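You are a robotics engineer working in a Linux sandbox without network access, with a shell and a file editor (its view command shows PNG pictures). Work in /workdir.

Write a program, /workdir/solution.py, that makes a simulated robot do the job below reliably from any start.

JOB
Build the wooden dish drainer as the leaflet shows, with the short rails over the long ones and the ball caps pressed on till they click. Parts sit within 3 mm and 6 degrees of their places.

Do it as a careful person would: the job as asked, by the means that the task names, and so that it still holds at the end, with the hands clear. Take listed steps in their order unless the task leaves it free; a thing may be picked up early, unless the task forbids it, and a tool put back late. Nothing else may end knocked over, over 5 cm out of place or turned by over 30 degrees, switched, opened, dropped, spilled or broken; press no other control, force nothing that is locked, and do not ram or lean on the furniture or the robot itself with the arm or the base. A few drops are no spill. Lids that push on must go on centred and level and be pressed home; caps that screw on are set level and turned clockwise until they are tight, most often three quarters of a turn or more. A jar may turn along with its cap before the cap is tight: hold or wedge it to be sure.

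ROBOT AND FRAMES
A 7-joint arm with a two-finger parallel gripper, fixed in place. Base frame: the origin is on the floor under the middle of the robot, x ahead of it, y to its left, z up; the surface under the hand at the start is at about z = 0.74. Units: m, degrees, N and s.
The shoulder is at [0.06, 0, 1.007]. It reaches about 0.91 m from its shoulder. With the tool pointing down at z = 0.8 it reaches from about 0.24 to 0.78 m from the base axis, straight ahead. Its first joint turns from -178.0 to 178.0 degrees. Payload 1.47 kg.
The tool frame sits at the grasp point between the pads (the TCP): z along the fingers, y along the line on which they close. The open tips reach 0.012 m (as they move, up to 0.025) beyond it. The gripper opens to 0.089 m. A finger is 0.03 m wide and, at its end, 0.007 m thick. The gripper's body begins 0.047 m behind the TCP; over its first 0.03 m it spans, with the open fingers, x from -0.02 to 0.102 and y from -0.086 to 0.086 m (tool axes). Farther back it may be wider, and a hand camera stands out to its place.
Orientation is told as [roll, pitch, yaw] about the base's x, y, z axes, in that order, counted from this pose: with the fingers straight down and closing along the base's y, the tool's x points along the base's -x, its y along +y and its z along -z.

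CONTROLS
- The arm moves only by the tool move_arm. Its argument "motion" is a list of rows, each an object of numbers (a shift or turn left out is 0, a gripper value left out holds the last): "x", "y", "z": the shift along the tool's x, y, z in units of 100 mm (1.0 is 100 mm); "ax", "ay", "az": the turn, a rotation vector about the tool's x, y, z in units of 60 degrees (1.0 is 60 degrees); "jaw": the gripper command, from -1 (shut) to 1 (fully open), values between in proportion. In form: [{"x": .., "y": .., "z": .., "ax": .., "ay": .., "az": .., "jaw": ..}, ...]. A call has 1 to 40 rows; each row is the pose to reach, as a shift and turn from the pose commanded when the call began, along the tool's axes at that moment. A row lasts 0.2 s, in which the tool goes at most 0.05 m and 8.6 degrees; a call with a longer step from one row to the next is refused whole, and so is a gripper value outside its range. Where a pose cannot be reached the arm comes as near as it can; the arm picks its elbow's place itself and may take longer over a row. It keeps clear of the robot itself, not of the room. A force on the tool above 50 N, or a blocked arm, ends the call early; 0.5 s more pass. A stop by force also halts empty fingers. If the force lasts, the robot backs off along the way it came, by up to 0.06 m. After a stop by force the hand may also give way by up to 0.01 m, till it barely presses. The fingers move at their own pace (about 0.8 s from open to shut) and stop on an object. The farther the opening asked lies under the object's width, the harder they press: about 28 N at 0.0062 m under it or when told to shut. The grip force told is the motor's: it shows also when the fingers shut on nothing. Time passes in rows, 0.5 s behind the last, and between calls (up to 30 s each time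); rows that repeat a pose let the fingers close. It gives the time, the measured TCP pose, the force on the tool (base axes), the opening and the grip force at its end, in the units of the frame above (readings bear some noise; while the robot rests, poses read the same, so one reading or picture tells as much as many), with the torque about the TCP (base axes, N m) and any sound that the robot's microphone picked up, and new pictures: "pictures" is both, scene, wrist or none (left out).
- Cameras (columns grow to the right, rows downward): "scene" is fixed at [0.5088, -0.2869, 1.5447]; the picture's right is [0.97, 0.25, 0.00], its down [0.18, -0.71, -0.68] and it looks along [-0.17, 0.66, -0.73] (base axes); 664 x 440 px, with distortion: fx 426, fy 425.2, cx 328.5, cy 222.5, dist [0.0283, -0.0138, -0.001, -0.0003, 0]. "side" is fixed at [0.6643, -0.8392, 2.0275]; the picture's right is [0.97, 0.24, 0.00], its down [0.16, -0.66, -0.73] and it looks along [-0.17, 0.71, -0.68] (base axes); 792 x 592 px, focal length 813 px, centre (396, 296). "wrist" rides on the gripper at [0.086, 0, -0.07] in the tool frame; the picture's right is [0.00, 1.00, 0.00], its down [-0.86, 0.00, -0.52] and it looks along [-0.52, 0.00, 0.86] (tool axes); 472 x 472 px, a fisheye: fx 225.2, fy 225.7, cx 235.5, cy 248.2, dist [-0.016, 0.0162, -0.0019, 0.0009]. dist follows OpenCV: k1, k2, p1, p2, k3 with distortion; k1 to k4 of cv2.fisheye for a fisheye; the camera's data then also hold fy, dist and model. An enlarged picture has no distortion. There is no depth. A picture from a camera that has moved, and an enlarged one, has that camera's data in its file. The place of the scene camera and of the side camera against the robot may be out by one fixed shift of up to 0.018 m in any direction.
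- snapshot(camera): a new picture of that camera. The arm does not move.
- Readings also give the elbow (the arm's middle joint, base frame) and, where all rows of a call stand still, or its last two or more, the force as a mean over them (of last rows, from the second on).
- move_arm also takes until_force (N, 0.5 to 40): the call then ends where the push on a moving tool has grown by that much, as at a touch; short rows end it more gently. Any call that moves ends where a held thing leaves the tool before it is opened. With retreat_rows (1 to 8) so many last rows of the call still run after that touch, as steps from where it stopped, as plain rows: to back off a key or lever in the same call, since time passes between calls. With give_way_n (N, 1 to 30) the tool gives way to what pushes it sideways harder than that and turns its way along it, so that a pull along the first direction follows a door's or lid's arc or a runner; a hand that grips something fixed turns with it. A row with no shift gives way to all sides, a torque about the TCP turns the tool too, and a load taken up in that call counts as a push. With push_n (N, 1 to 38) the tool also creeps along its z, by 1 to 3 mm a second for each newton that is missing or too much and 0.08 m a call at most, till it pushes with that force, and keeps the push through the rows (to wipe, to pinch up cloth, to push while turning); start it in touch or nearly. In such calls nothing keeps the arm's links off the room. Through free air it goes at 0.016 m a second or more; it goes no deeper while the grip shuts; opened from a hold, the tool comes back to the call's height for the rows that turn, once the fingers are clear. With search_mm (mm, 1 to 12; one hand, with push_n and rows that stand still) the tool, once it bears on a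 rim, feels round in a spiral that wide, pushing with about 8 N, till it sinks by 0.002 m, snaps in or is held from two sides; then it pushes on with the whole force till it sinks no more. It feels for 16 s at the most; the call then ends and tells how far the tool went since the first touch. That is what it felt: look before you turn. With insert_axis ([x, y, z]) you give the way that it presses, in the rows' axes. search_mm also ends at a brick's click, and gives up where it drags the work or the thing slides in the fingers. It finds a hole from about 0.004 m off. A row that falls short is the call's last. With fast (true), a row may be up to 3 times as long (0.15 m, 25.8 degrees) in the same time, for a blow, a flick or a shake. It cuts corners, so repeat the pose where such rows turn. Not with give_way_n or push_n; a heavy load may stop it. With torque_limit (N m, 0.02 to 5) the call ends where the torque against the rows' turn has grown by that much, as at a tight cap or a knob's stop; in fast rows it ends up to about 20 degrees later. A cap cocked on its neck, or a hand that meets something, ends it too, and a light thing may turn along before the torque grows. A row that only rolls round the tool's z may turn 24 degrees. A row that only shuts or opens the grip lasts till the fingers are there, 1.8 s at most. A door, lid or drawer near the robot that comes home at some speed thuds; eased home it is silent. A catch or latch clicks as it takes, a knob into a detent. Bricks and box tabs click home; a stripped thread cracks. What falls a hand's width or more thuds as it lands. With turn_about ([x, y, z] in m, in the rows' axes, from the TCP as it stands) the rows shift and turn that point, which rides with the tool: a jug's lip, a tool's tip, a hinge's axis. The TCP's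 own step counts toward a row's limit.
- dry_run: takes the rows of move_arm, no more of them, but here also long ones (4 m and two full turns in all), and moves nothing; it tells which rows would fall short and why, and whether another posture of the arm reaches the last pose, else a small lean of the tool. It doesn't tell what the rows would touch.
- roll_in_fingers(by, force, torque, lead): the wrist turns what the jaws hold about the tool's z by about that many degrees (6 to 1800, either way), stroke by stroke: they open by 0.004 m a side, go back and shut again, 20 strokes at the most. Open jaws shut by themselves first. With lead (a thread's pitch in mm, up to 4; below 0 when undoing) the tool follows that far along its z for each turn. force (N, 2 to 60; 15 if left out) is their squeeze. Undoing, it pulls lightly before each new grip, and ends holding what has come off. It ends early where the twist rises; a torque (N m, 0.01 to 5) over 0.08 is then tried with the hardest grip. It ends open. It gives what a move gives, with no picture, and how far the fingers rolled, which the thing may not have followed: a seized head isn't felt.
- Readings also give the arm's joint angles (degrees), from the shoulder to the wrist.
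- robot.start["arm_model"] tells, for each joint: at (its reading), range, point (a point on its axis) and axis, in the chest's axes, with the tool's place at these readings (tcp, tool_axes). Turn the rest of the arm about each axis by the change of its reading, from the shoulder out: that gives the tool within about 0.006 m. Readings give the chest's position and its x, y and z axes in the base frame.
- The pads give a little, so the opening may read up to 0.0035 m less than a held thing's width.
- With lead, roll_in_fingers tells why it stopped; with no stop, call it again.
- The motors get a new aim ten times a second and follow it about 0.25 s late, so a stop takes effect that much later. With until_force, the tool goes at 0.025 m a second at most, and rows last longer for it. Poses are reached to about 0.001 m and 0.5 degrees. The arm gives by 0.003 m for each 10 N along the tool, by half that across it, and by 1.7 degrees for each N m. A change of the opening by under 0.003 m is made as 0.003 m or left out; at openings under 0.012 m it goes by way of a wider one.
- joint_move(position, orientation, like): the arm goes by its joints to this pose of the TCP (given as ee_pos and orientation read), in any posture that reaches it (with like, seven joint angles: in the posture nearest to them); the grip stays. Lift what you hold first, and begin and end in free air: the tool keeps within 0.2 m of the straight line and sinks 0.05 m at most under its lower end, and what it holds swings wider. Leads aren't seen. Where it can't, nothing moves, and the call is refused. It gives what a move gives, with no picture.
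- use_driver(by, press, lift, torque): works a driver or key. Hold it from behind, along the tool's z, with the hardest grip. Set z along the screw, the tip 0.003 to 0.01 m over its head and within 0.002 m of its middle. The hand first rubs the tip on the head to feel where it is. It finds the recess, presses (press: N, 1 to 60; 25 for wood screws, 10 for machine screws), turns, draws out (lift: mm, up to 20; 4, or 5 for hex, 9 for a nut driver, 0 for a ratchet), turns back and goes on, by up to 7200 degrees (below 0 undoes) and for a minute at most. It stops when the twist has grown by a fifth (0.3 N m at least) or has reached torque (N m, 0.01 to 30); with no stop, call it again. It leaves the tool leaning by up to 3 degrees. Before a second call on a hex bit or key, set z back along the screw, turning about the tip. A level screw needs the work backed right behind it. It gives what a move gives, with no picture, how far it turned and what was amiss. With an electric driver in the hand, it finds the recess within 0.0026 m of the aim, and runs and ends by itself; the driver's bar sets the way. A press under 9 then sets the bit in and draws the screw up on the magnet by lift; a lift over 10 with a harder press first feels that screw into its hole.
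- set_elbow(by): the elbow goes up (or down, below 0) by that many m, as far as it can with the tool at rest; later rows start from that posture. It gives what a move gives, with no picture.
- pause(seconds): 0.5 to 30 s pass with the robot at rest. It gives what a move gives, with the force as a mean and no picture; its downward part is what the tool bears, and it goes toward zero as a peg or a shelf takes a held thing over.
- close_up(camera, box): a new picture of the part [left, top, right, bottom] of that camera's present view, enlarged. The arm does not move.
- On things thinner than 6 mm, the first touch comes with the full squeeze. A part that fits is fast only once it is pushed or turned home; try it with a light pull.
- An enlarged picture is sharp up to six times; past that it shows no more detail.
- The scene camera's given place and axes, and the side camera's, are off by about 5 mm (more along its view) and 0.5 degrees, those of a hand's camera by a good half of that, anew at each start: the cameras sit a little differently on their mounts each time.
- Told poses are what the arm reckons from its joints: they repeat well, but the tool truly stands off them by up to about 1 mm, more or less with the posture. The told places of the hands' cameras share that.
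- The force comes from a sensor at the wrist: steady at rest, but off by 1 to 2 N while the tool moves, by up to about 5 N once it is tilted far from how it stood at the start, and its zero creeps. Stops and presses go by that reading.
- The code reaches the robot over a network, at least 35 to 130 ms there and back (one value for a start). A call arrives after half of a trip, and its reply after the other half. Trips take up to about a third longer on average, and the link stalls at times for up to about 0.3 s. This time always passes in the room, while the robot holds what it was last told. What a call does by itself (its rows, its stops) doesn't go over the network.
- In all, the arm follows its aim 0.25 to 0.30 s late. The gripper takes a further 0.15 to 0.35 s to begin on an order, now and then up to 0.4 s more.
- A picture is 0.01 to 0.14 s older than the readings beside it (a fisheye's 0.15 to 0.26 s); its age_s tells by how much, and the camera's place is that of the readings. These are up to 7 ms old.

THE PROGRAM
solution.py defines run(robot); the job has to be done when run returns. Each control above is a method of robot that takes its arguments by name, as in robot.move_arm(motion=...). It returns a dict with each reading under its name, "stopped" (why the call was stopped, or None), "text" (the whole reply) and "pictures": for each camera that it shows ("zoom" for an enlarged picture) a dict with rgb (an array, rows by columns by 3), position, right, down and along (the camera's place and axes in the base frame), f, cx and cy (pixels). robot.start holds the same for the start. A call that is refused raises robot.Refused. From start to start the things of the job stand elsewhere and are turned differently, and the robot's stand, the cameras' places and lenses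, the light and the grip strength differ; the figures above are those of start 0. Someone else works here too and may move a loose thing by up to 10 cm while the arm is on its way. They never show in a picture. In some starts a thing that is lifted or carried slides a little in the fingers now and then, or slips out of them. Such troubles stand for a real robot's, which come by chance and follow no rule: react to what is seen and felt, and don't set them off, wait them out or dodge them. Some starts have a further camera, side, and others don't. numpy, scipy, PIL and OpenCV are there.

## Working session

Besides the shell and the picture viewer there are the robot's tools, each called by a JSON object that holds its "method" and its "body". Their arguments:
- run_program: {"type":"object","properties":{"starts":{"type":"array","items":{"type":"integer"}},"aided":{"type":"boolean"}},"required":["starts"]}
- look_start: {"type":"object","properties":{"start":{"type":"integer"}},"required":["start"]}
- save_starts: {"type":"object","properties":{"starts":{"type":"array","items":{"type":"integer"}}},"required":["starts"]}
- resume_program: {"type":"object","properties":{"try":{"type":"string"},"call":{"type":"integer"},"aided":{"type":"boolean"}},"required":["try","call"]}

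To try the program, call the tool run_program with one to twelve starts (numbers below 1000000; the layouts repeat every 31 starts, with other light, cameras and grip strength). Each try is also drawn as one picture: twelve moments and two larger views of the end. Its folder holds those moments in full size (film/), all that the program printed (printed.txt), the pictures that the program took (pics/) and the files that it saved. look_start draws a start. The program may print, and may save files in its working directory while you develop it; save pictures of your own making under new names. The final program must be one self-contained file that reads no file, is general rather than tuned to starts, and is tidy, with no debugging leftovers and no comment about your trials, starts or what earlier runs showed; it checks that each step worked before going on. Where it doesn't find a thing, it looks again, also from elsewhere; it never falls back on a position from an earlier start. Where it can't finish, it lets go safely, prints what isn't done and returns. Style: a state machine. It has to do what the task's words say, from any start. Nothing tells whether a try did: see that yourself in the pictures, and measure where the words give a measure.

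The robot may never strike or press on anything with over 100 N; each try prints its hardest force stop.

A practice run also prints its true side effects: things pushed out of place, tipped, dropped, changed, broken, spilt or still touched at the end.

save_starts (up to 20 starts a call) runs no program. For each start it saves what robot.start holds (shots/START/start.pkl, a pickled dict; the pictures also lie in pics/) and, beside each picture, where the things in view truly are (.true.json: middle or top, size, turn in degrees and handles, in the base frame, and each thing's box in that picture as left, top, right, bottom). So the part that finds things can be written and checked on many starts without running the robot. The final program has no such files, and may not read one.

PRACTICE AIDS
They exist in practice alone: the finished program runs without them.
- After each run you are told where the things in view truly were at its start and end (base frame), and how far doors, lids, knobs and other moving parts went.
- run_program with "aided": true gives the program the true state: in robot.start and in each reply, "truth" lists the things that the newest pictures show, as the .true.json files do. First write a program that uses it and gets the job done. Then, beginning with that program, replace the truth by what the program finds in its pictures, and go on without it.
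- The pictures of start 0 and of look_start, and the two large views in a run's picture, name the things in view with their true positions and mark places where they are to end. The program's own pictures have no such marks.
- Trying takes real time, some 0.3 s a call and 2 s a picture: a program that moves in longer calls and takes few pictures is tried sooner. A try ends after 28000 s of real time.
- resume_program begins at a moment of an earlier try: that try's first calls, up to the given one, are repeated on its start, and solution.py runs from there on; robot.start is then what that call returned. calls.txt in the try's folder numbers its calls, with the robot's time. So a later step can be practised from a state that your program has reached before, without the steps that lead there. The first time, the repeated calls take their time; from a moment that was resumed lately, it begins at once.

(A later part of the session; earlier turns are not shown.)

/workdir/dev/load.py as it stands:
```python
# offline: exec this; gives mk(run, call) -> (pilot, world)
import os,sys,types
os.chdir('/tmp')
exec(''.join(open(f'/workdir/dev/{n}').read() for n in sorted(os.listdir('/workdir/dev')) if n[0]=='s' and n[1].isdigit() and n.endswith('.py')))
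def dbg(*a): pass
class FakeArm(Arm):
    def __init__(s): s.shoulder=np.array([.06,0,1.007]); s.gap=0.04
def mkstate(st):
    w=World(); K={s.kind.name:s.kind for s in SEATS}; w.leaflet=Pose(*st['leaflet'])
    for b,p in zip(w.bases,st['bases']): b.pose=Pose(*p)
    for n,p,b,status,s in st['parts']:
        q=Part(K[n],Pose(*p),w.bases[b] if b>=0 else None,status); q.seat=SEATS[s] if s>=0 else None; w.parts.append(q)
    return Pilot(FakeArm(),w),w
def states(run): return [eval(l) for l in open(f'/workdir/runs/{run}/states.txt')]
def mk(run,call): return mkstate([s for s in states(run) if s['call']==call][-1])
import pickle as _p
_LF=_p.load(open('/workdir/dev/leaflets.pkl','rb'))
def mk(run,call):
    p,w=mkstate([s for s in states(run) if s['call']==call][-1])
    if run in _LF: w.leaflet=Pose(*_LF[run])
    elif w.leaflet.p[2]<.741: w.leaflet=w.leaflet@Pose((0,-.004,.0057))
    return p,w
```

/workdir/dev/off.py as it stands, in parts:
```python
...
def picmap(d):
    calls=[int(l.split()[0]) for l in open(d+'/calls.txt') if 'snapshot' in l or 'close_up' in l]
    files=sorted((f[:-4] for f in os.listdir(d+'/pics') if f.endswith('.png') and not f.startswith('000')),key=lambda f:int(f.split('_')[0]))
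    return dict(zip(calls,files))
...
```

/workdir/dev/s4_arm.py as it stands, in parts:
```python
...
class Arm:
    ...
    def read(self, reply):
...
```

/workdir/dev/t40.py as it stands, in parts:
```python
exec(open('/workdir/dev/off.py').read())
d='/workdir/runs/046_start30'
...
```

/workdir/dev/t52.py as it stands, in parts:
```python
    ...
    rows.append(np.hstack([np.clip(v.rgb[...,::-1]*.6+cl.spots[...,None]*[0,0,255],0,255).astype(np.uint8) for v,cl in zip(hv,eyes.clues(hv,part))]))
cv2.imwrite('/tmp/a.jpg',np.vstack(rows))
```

```bash
cd /workdir && cat dev/off.py | head -60; cat > /tmp/m.py <<'E'
import sys
exec(open('/workdir/dev/off.py').read())
d=sys.argv[1]; a,b=int(sys.argv[2]),int(sys.argv[3]); want=sys.argv[4] if len(sys.argv)>4 else 'wrist'
pm=picmap(d); ims=[]
for c in sorted(pm):
    if a<=c<=b and want in pm[c]:
        im=cv2.resize(cv2.imread(pm[c] if pm[c].endswith('png') else pm[c]+'.png') if '/' in pm[c] else cv2.imread(d+'/pics/'+pm[c].replace('.json','').replace('.png','')+'.png'),(260,260)); cv2.putText(im,str(c),(4,20),0,.7,(0,255,255),2); ims.append(im)
while len(ims)%7: ims.append(0*ims[0])
cv2.imwrite('/tmp/a.jpg',np.vstack([np.hstack(ims[i:i+7]) for i in range(0,len(ims),7)]))
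E
python3 /tmp/m.py runs/058_start247 455 615
```

```text
import pickle,sys,glob
sys.path.insert(0,'/workdir')
from mont import mont
for f in sorted(glob.glob('/workdir/dev/s[0-9]*.py')): exec(compile(open(f).read(),f,'exec'))
dbg=lambda *a:None
dbg_fit=dbg
def rect(v,pose,xr,yr,res,grid=0.02):
    u,w=np.meshgrid(np.arange(*xr,res),np.arange(yr[1],yr[0],-res))
    im=np.nan_to_num(v.sample(pose(np.stack([u,w,0*u],-1))))[...,::-1].astype(np.uint8).copy()
    if grid:
        ov=im.copy()
        for g in np.arange(np.ceil(xr[0]/grid)*grid,xr[1],grid):
            k=int(round((g-xr[0])/res)); cv2.line(ov,(k,0),(k,9999),(255,128,0),1); cv2.putText(im,f'{g*1000:.0f}',(k,10),0,.33,(0,255,255)); cv2.putText(ov,f'{g*1000:.0f}',(k,10),0,.33,(0,255,255))
        for g in np.arange(np.ceil(yr[0]/grid)*grid,yr[1],grid):
            k=int(round((yr[1]-g)/res)); cv2.line(ov,(0,k),(9999,k),(255,128,0),1); cv2.putText(im,f'{g*1000:.0f}',(0,k),0,.33,(0,255,255)); cv2.putText(ov,f'{g*1000:.0f}',(0,k),0,.33,(0,255,255))
        im=cv2.addWeighted(im,.65,ov,.35,0)
    return im
def truth(r,name): return [t for t in r['truth'] if name in t['name']]
def draw(v,edges,pose=None,scale=2,col=(0,0,255),im=None):
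    if im is None: im=cv2.resize(v.rgb[...,::-1].astype(np.uint8),None,fx=scale,fy=scale,interpolation=cv2.INTER_CUBIC)
    P=edges[:,:3] if pose is None else pose(edges[:,:3])
    for u in (v.project(P)+.5)*scale-.5:
        if np.all(np.abs(u)<5000): cv2.circle(im,(int(u[0]*16),int(u[1]*16)),16,col,-1,cv2.LINE_AA,4)
    return im
import json
def loadpic(path):
    j=json.load(open(path+'.json')); j['rgb']=cv2.imread(path+'.png')[...,::-1]; return j
import os,functools
@functools.lru_cache(None)
def picmap(d):
    calls=[int(l.split()[0]) for l in open(d+'/calls.txt') if 'snapshot' in l or 'close_up' in l]
    files=sorted((f[:-4] for f in os.listdir(d+'/pics') if f.endswith('.png') and not f.startswith('000')),key=lambda f:int(f.split('_')[0]))
    return dict(zip(calls,files))
def callpic(d,n): return loadpic(d+'/pics/'+picmap(d)[n])
```

View /tmp/a.jpg

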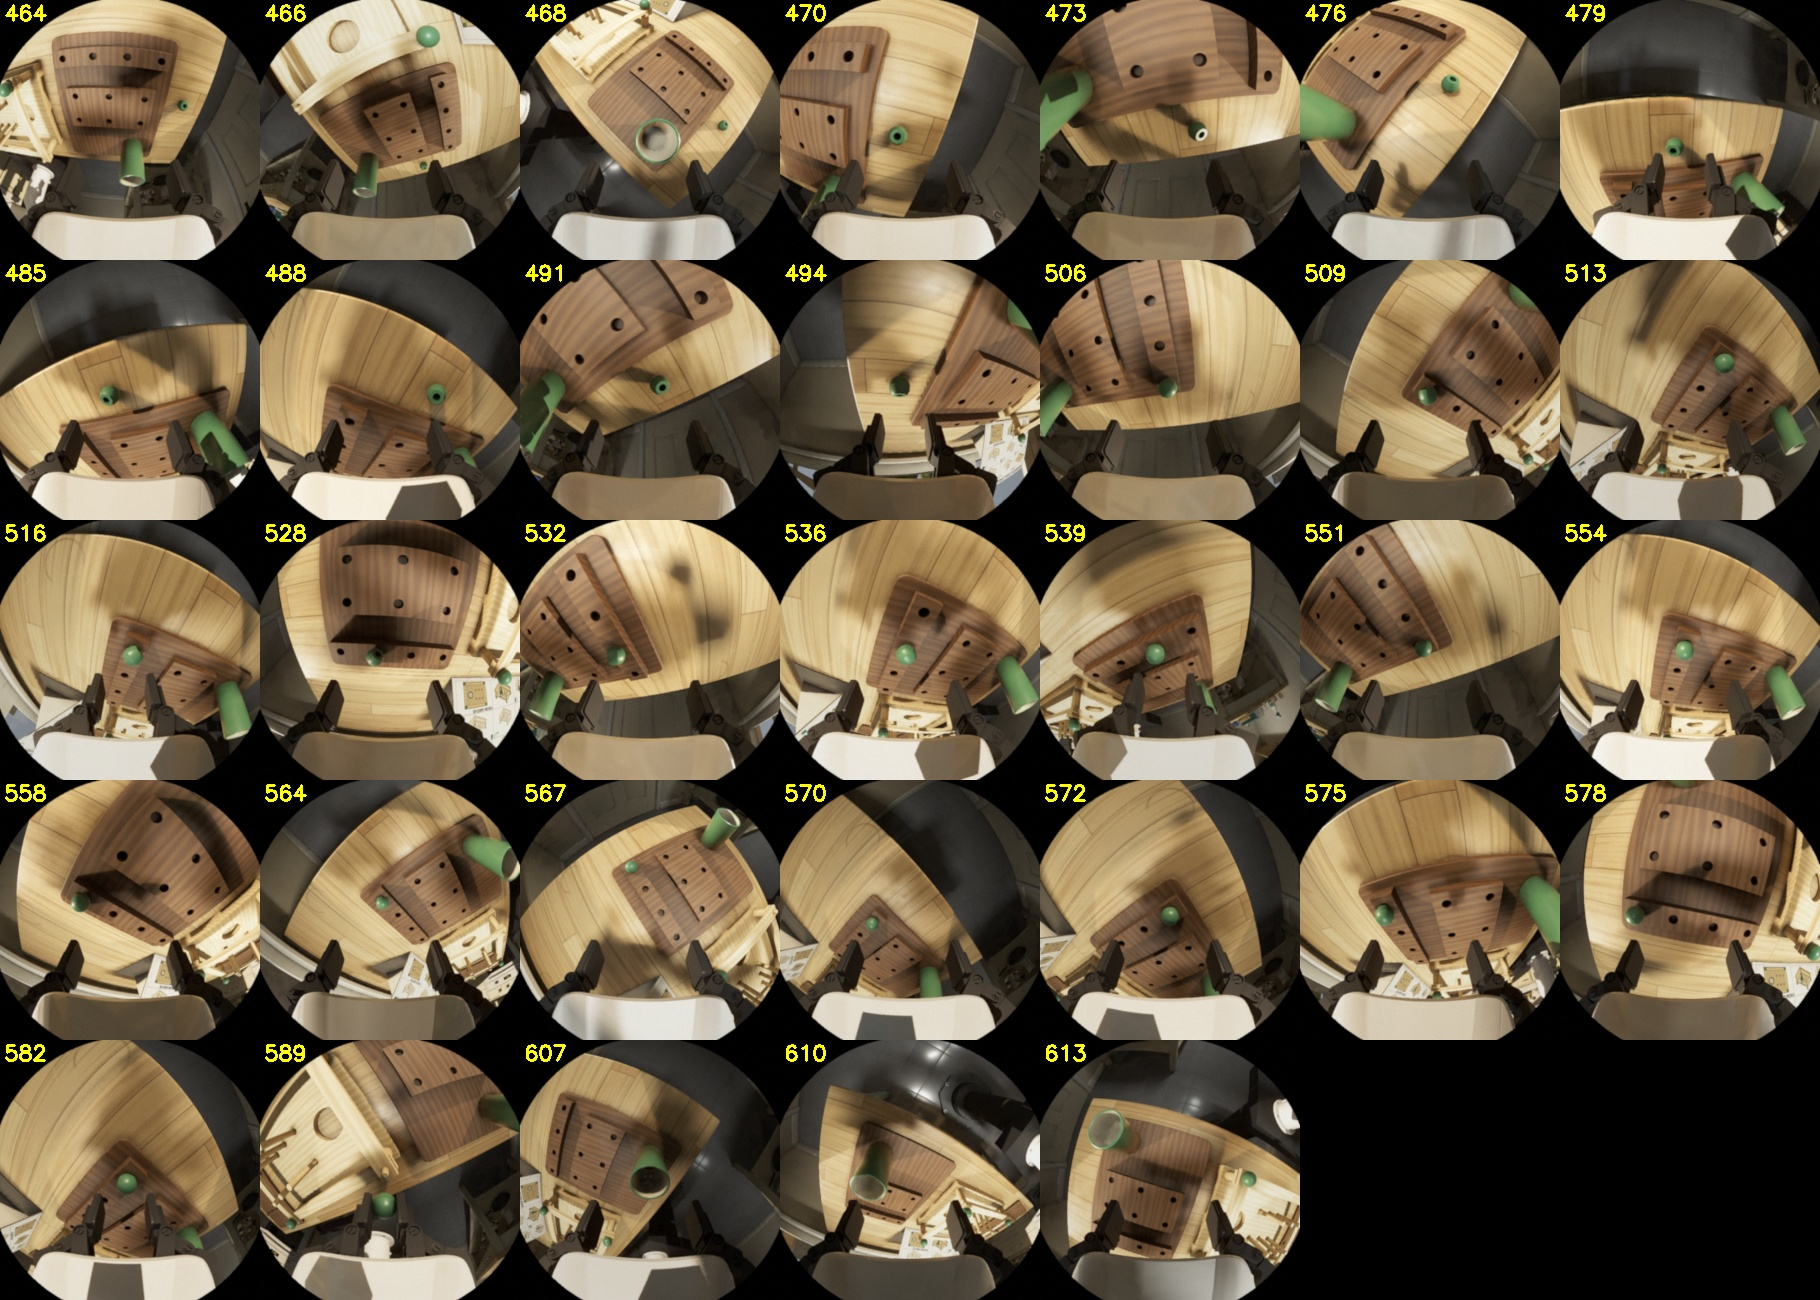

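```bash
cd /workdir && python3 /tmp/m.py runs/058_start247 607 750 && cp /tmp/a.jpg /tmp/b.jpg && python3 /tmp/m.py runs/058_start247 751 857
```

```text
(no output)
```

View /tmp/b.jpg

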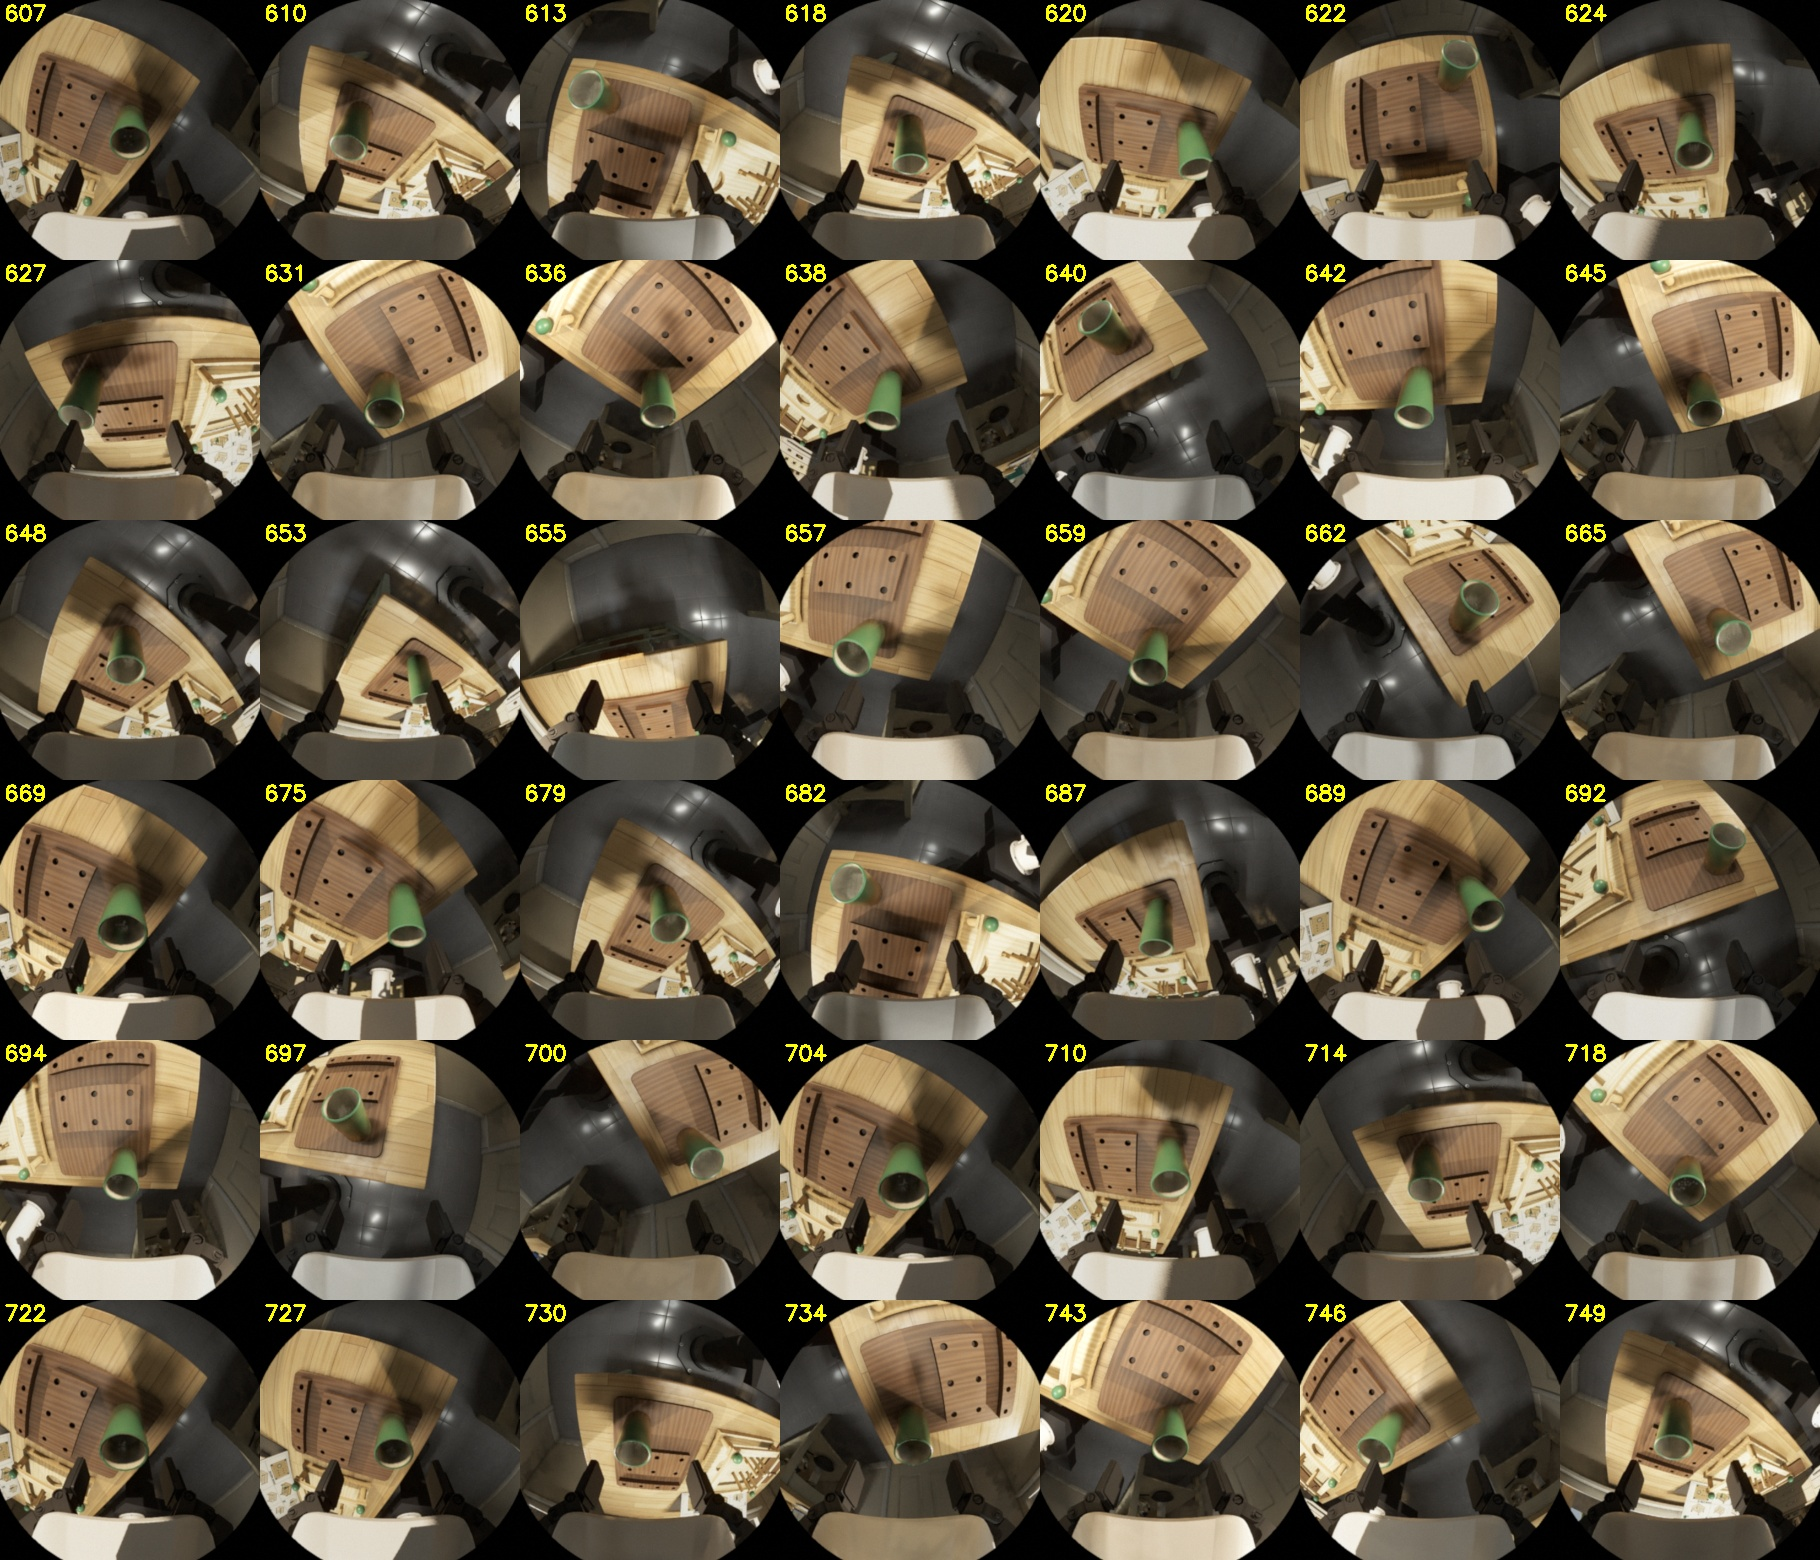

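View /tmp/a.jpg

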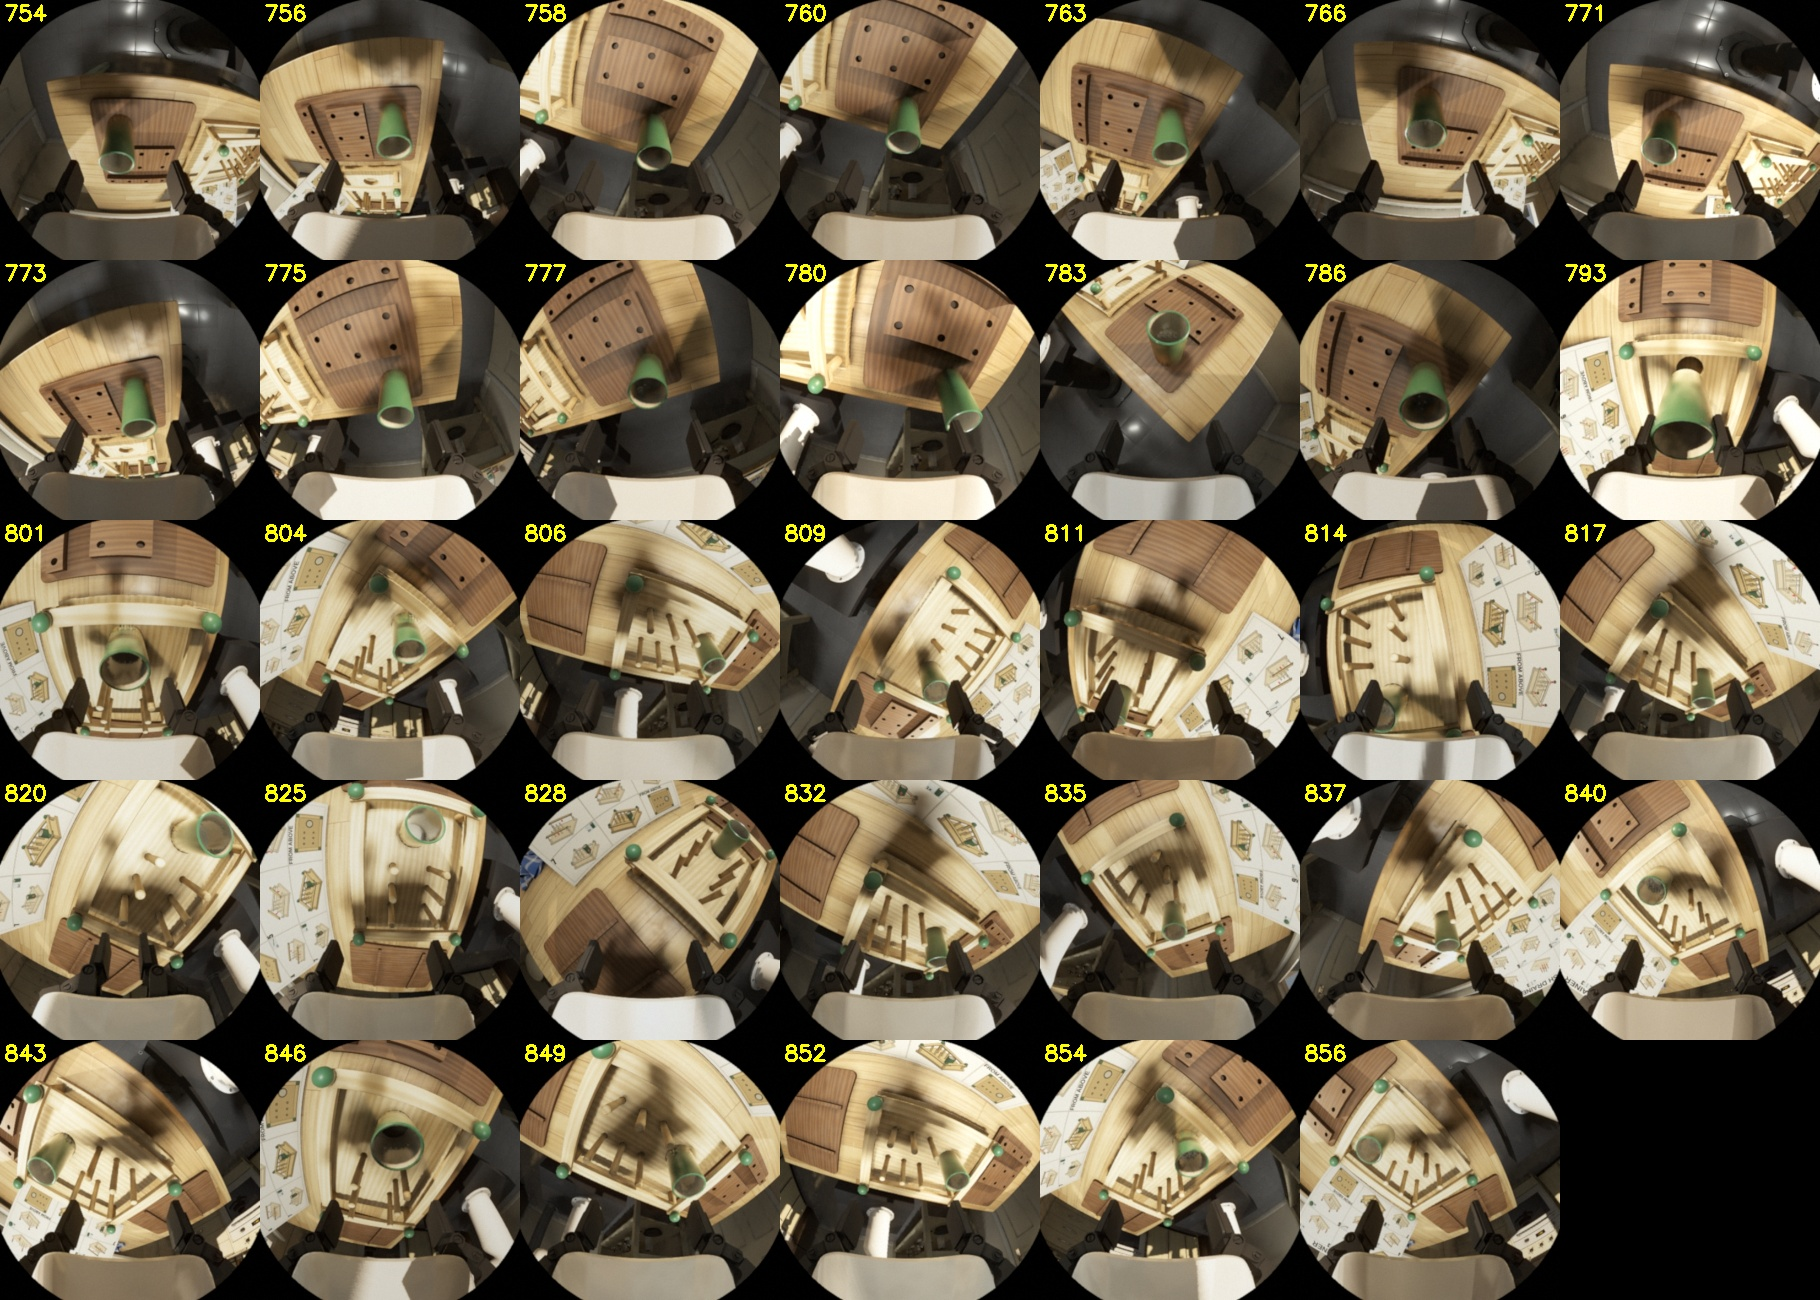

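```bash
cd /workdir && sed -n 1,40p runs/058_start247/calls.txt | awk '{printf "%s:%s ",$1,$4}'; echo; sed -n 195,240p dev/s7_eyes.py; sed -n '/^def observe_edges/,$p' dev/s3_edges.py; cat dev/fits.py; sed -n '/^class FakeArm/,$p' dev/load.py
```

```text
1:joint_move 2:move_arm 3:snapshot 4:move_arm 5:snapshot 6:move_arm 7:snapshot 8:move_arm 9:snapshot 10:move_arm 11:snapshot 12:close_up 13:move_arm 14:snapshot 15:close_up 16:move_arm 17:snapshot 18:close_up 19:move_arm 20:snapshot 21:close_up 22:move_arm 23:move_arm 24:move_arm 25:move_arm 26:move_arm 27:snapshot 28:close_up 29:close_up 30:move_arm 31:move_arm 32:move_arm 33:move_arm 34:move_arm 35:snapshot 36:close_up 37:move_arm 38:snapshot 39:close_up 40:move_arm 
        return views

    def _view(self, picture):
        view = View(picture, self.fix)
        boxes = [box.moved(self.arm.pose) for box in self.pilot.carried_boxes()]
        count = len(hand_boxes(0.0))
        view.hand, view.load = boxes[:count], boxes[count:]
        return self.screen([view])[0]

    def wide(self):
        return self._view(self.robot.snapshot(camera="wrist")["pictures"]["wrist"])

    def close(self, wide, points, margin):
        """An enlarged picture of the part of a wide view that shows some points."""
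        pixels = wide.project(points)
        low, high = pixels.min(0), pixels.max(0)
        half = np.clip((high - low).max() / 2 + margin / wide.pixel_size(np.mean(points, 0)), 40, 115)
        middle = np.clip((low + high) / 2, half + 1, wide.width - half - 1)
        box = [float(value) for value in (*(middle - half), *(middle + half))]
        return self._view(self.robot.close_up(camera="wrist", box=box)["pictures"]["zoom"])

    def look(self, margin, *groups):
        """A wide view, and a close one of each group of points."""
        wide = self.wide()
        return [wide] + [self.close(wide, np.array(points), margin) for points in groups]

    def aimed_at(self, target, twist, lean, distance, above=0.0, aside=0.0):
        """The tool pose that shows a target from a distance, some degrees above and beside the picture's middle."""
        axes = tool_axes(bearing(target - self.arm.shoulder) + twist, lean)
        return Pose(target - axes @ self.mount(distance * turn(X, above) @ turn(Y, aside) @ Z), axes)

    def vantage(self, target, earlier, distance, sought):
        """A pose with a clear sight of a target, from a side unlike those of `earlier` views; or else one high up."""
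        pilot = self.pilot
        cloud, relief = skin(pilot.carried_boxes() + hand_boxes(FULL_GAP)), self.world.relief(pilot.load)
        screens = [box for box in self.world.solids(pilot.load, sought) if 0.002 < box.distance(target) < 0.2]
        rim = target + 0.012 * np.vstack([np.eye(3), -np.eye(3)[:2]])
        best, choice = np.inf, self.arm.overlook(bearing(target - self.arm.shoulder) + 15 * (len(earlier) % 3 - 1))
        samples = self.rng.uniform([-140, -15, 0, 0, -25], [140, 35, 1, 30, 25], (400, 5))
        for twist, lean, further, above, aside in samples:
            pose = self.aimed_at(target, twist, lean, distance + 0.15 * further ** 2, above, aside)
            eye = pose(self.mount.p)
            apart = min([angle_between(eye - target, view.eye - target) for view in earlier], default=60)
            cost = (max(0, 60 - apart) ** 2 / 500 + 1.5 * further ** 2 + np.hypot(above, aside) / 40
                    + max(0, 30 - angle_between(eye - target, Z)) / 30 + self.arm.aim.gap_to(pose)[1] / 120)
            if cost < best and self.arm.posture(pose).easy and relief.headroom(pose(cloud)) > pilot.HEADROOM:
def observe_edges(view, edges, reach):
    """Looks across each placed edge sample for the nearest strong edge in the picture.

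    Returns which samples are in sight, which of those showed an edge, and where the edges were seen.
    """
    points, tangents = edges[:, :3], edges[:, 3:6]
    across = unit(np.cross(tangents, points - view.eye))
    across *= np.sign(np.sum(across * edges[:, 6:9], -1, keepdims=True) + 1e-9)
    pixel = view.pixel_size(points)
    step = np.maximum(pixel * 0.6, reach / 14)
    ticks = np.arange(-18, 19)
    probes = points[:, None] + (step[:, None] * ticks)[..., None] * across[:, None]
    slide = (np.maximum(pixel, 0.0002)[:, None] * tangents)[:, None]
    profile = np.mean([view.sample(probes + k * slide) for k in (-1, 0, 1)], 0)
    in_sight = ~np.isnan(profile[:, 12:-12]).any((1, 2)) & ~view.hidden(points)
    profile = np.where(np.isnan(profile), np.nan_to_num(profile[:, 18:19]), profile)
    slope = ndimage.gaussian_filter1d(profile, 1.5, axis=1, order=1)
    slope /= ndimage.gaussian_filter1d(profile, 8, axis=1) + 20
    strength = np.where(edges[:, 9:] == EITHER, np.sqrt(np.mean(slope ** 2, -1)), -edges[:, 9:] * slope.mean(-1))
    offsets = np.abs(ticks) * step[:, None] / np.maximum(reach, 2 * pixel)[:, None]
    peaks = (strength >= np.roll(strength, 1, 1)) & (strength > np.roll(strength, -1, 1)) & (offsets <= 1)
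    merit = np.where(peaks, np.sqrt(np.maximum(strength, 0)) * (1 - 0.5 * offsets ** 2), 0)
    k = np.clip(np.argmax(merit, 1), 1, len(ticks) - 2)
    rows = np.arange(len(edges))
    before, top, after = (strength[rows, k + d] for d in (-1, 0, 1))
    shift = ticks[k] + np.clip((before - after) / (2 * (before - 2 * top + after) - 1e-9), -0.5, 0.5)
    seen = in_sight & (merit[rows, k] > 0) & (top > 0.009)
    return in_sight, seen, points + (shift * step)[:, None] * across


def edge_errors(eye, rays, edges):
    """How far each ray passes from its edge, in mm."""
    return np.sum(unit(np.cross(edges[:, 3:6], rays)) * (edges[:, :3] - eye), -1) * 1000


class Fit:
    """Fits an edge model to pictures.

    `model(eye)` gives the edges in the thing's frame; `spread` is how far (mm, degrees) the pose may be off
    along and about the axes of `frame` (by default its own), with 0 for what is known.
    """

    def __init__(self, model, pose, views, spread, reaches, frame=None):
        spread = np.array(spread, float)
        free = spread > 0
        frame = pose if frame is None else frame
        mount = frame.inverse() @ pose
        change = np.zeros(6)

        def posed(values):
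            change[free] = values
            return frame.nudged(change) @ mount

        def errors(values):
            guess = posed(values)
            return np.concatenate([edge_errors(view.eye, rays, place_edges(edges, guess)) / noise
                                   for view, edges, rays, noise in self.sightings])

        values = np.zeros(free.sum())
        for reach in reaches:
            self.pose = posed(values)
            self.in_sight = self._observe(model, views, reach)
            for _ in range(4):
                now = errors(values)
                slopes = np.array([errors(values + 0.01 * d) - now for d in np.eye(len(values))]).T / 0.01
                weights = 1 / (1 + (now / 1.5) ** 2) / 4
                stiffness = slopes.T @ (slopes * weights[:, None]) + np.diag(spread[free] ** -2.0)
                values = values - np.linalg.solve(stiffness, slopes.T @ (weights * now) + values / spread[free] ** 2)
        self.pose = posed(values)
        self.change = change
        self.doubt = np.zeros(6)
        self.doubt[free] = np.sqrt(np.diag(np.linalg.inv(stiffness)))
        self.support = int(np.sum(np.abs(errors(values)) < 2))
        self.share = self.support / max(self.in_sight, 12)

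    def _observe(self, model, views, reach):
        self.sightings, total = [], 0
        for view in views:
            edges = model(self.pose.inverse()(view.eye))
            in_sight, seen, points = observe_edges(view, place_edges(edges, self.pose), reach)
            noise = 1000 * np.maximum(view.pixel_size(points[seen]) * 0.3, max(reach / 8, 0.00012))
            self.sightings.append((view, edges[seen], unit(points[seen] - view.eye), noise))
            total += in_sight.sum()
        return total
exec(open('/workdir/dev/off.py').read())
def load_fits(d):
    out=[]; f=open(d+'/fits.pkl','rb'); tags={}
    lines=open(d+'/debug.txt').read().split('\n')
    for a,b in zip(lines,lines[1:]):
        if b.startswith('   pic'): tags[int(b.split()[1])]=a.split()[0]
    while True:
        try: e=pickle.load(f)
        except EOFError: break
        e['tag']=tags.get(e['n']); e['dir']=d; out.append(e)
    return out
def fit_views(e):
    vs=[]
    for s in e['views']:
        v=View(callpic(e['dir'],int(s['pic'].split('_')[0])),np.zeros(6)); v.pose=Pose(*s['pose']); v.screens=[Box(Pose(p,R),-h,h) for p,R,h in s['screens']]; vs.append(v)
    return vs
class FakeArm(Arm):
    def __init__(s): s.shoulder=np.array([.06,0,1.007]); s.gap=0.04
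def mkstate(st):
    w=World(); K={s.kind.name:s.kind for s in SEATS}; w.leaflet=Pose(*st['leaflet'])
    for b,p in zip(w.bases,st['bases']): b.pose=Pose(*p)
    for n,p,b,status,s in st['parts']:
        q=Part(K[n],Pose(*p),w.bases[b] if b>=0 else None,status); q.seat=SEATS[s] if s>=0 else None; w.parts.append(q)
    return Pilot(FakeArm(),w),w
def states(run): return [eval(l) for l in open(f'/workdir/runs/{run}/states.txt')]
def mk(run,call): return mkstate([s for s in states(run) if s['call']==call][-1])
import pickle as _p
_LF=_p.load(open('/workdir/dev/leaflets.pkl','rb'))
def mk(run,call):
    p,w=mkstate([s for s in states(run) if s['call']==call][-1])
    if run in _LF: w.leaflet=Pose(*_LF[run])
    elif w.leaflet.p[2]<.741: w.leaflet=w.leaflet@Pose((0,-.004,.0057))
    return p,w
```

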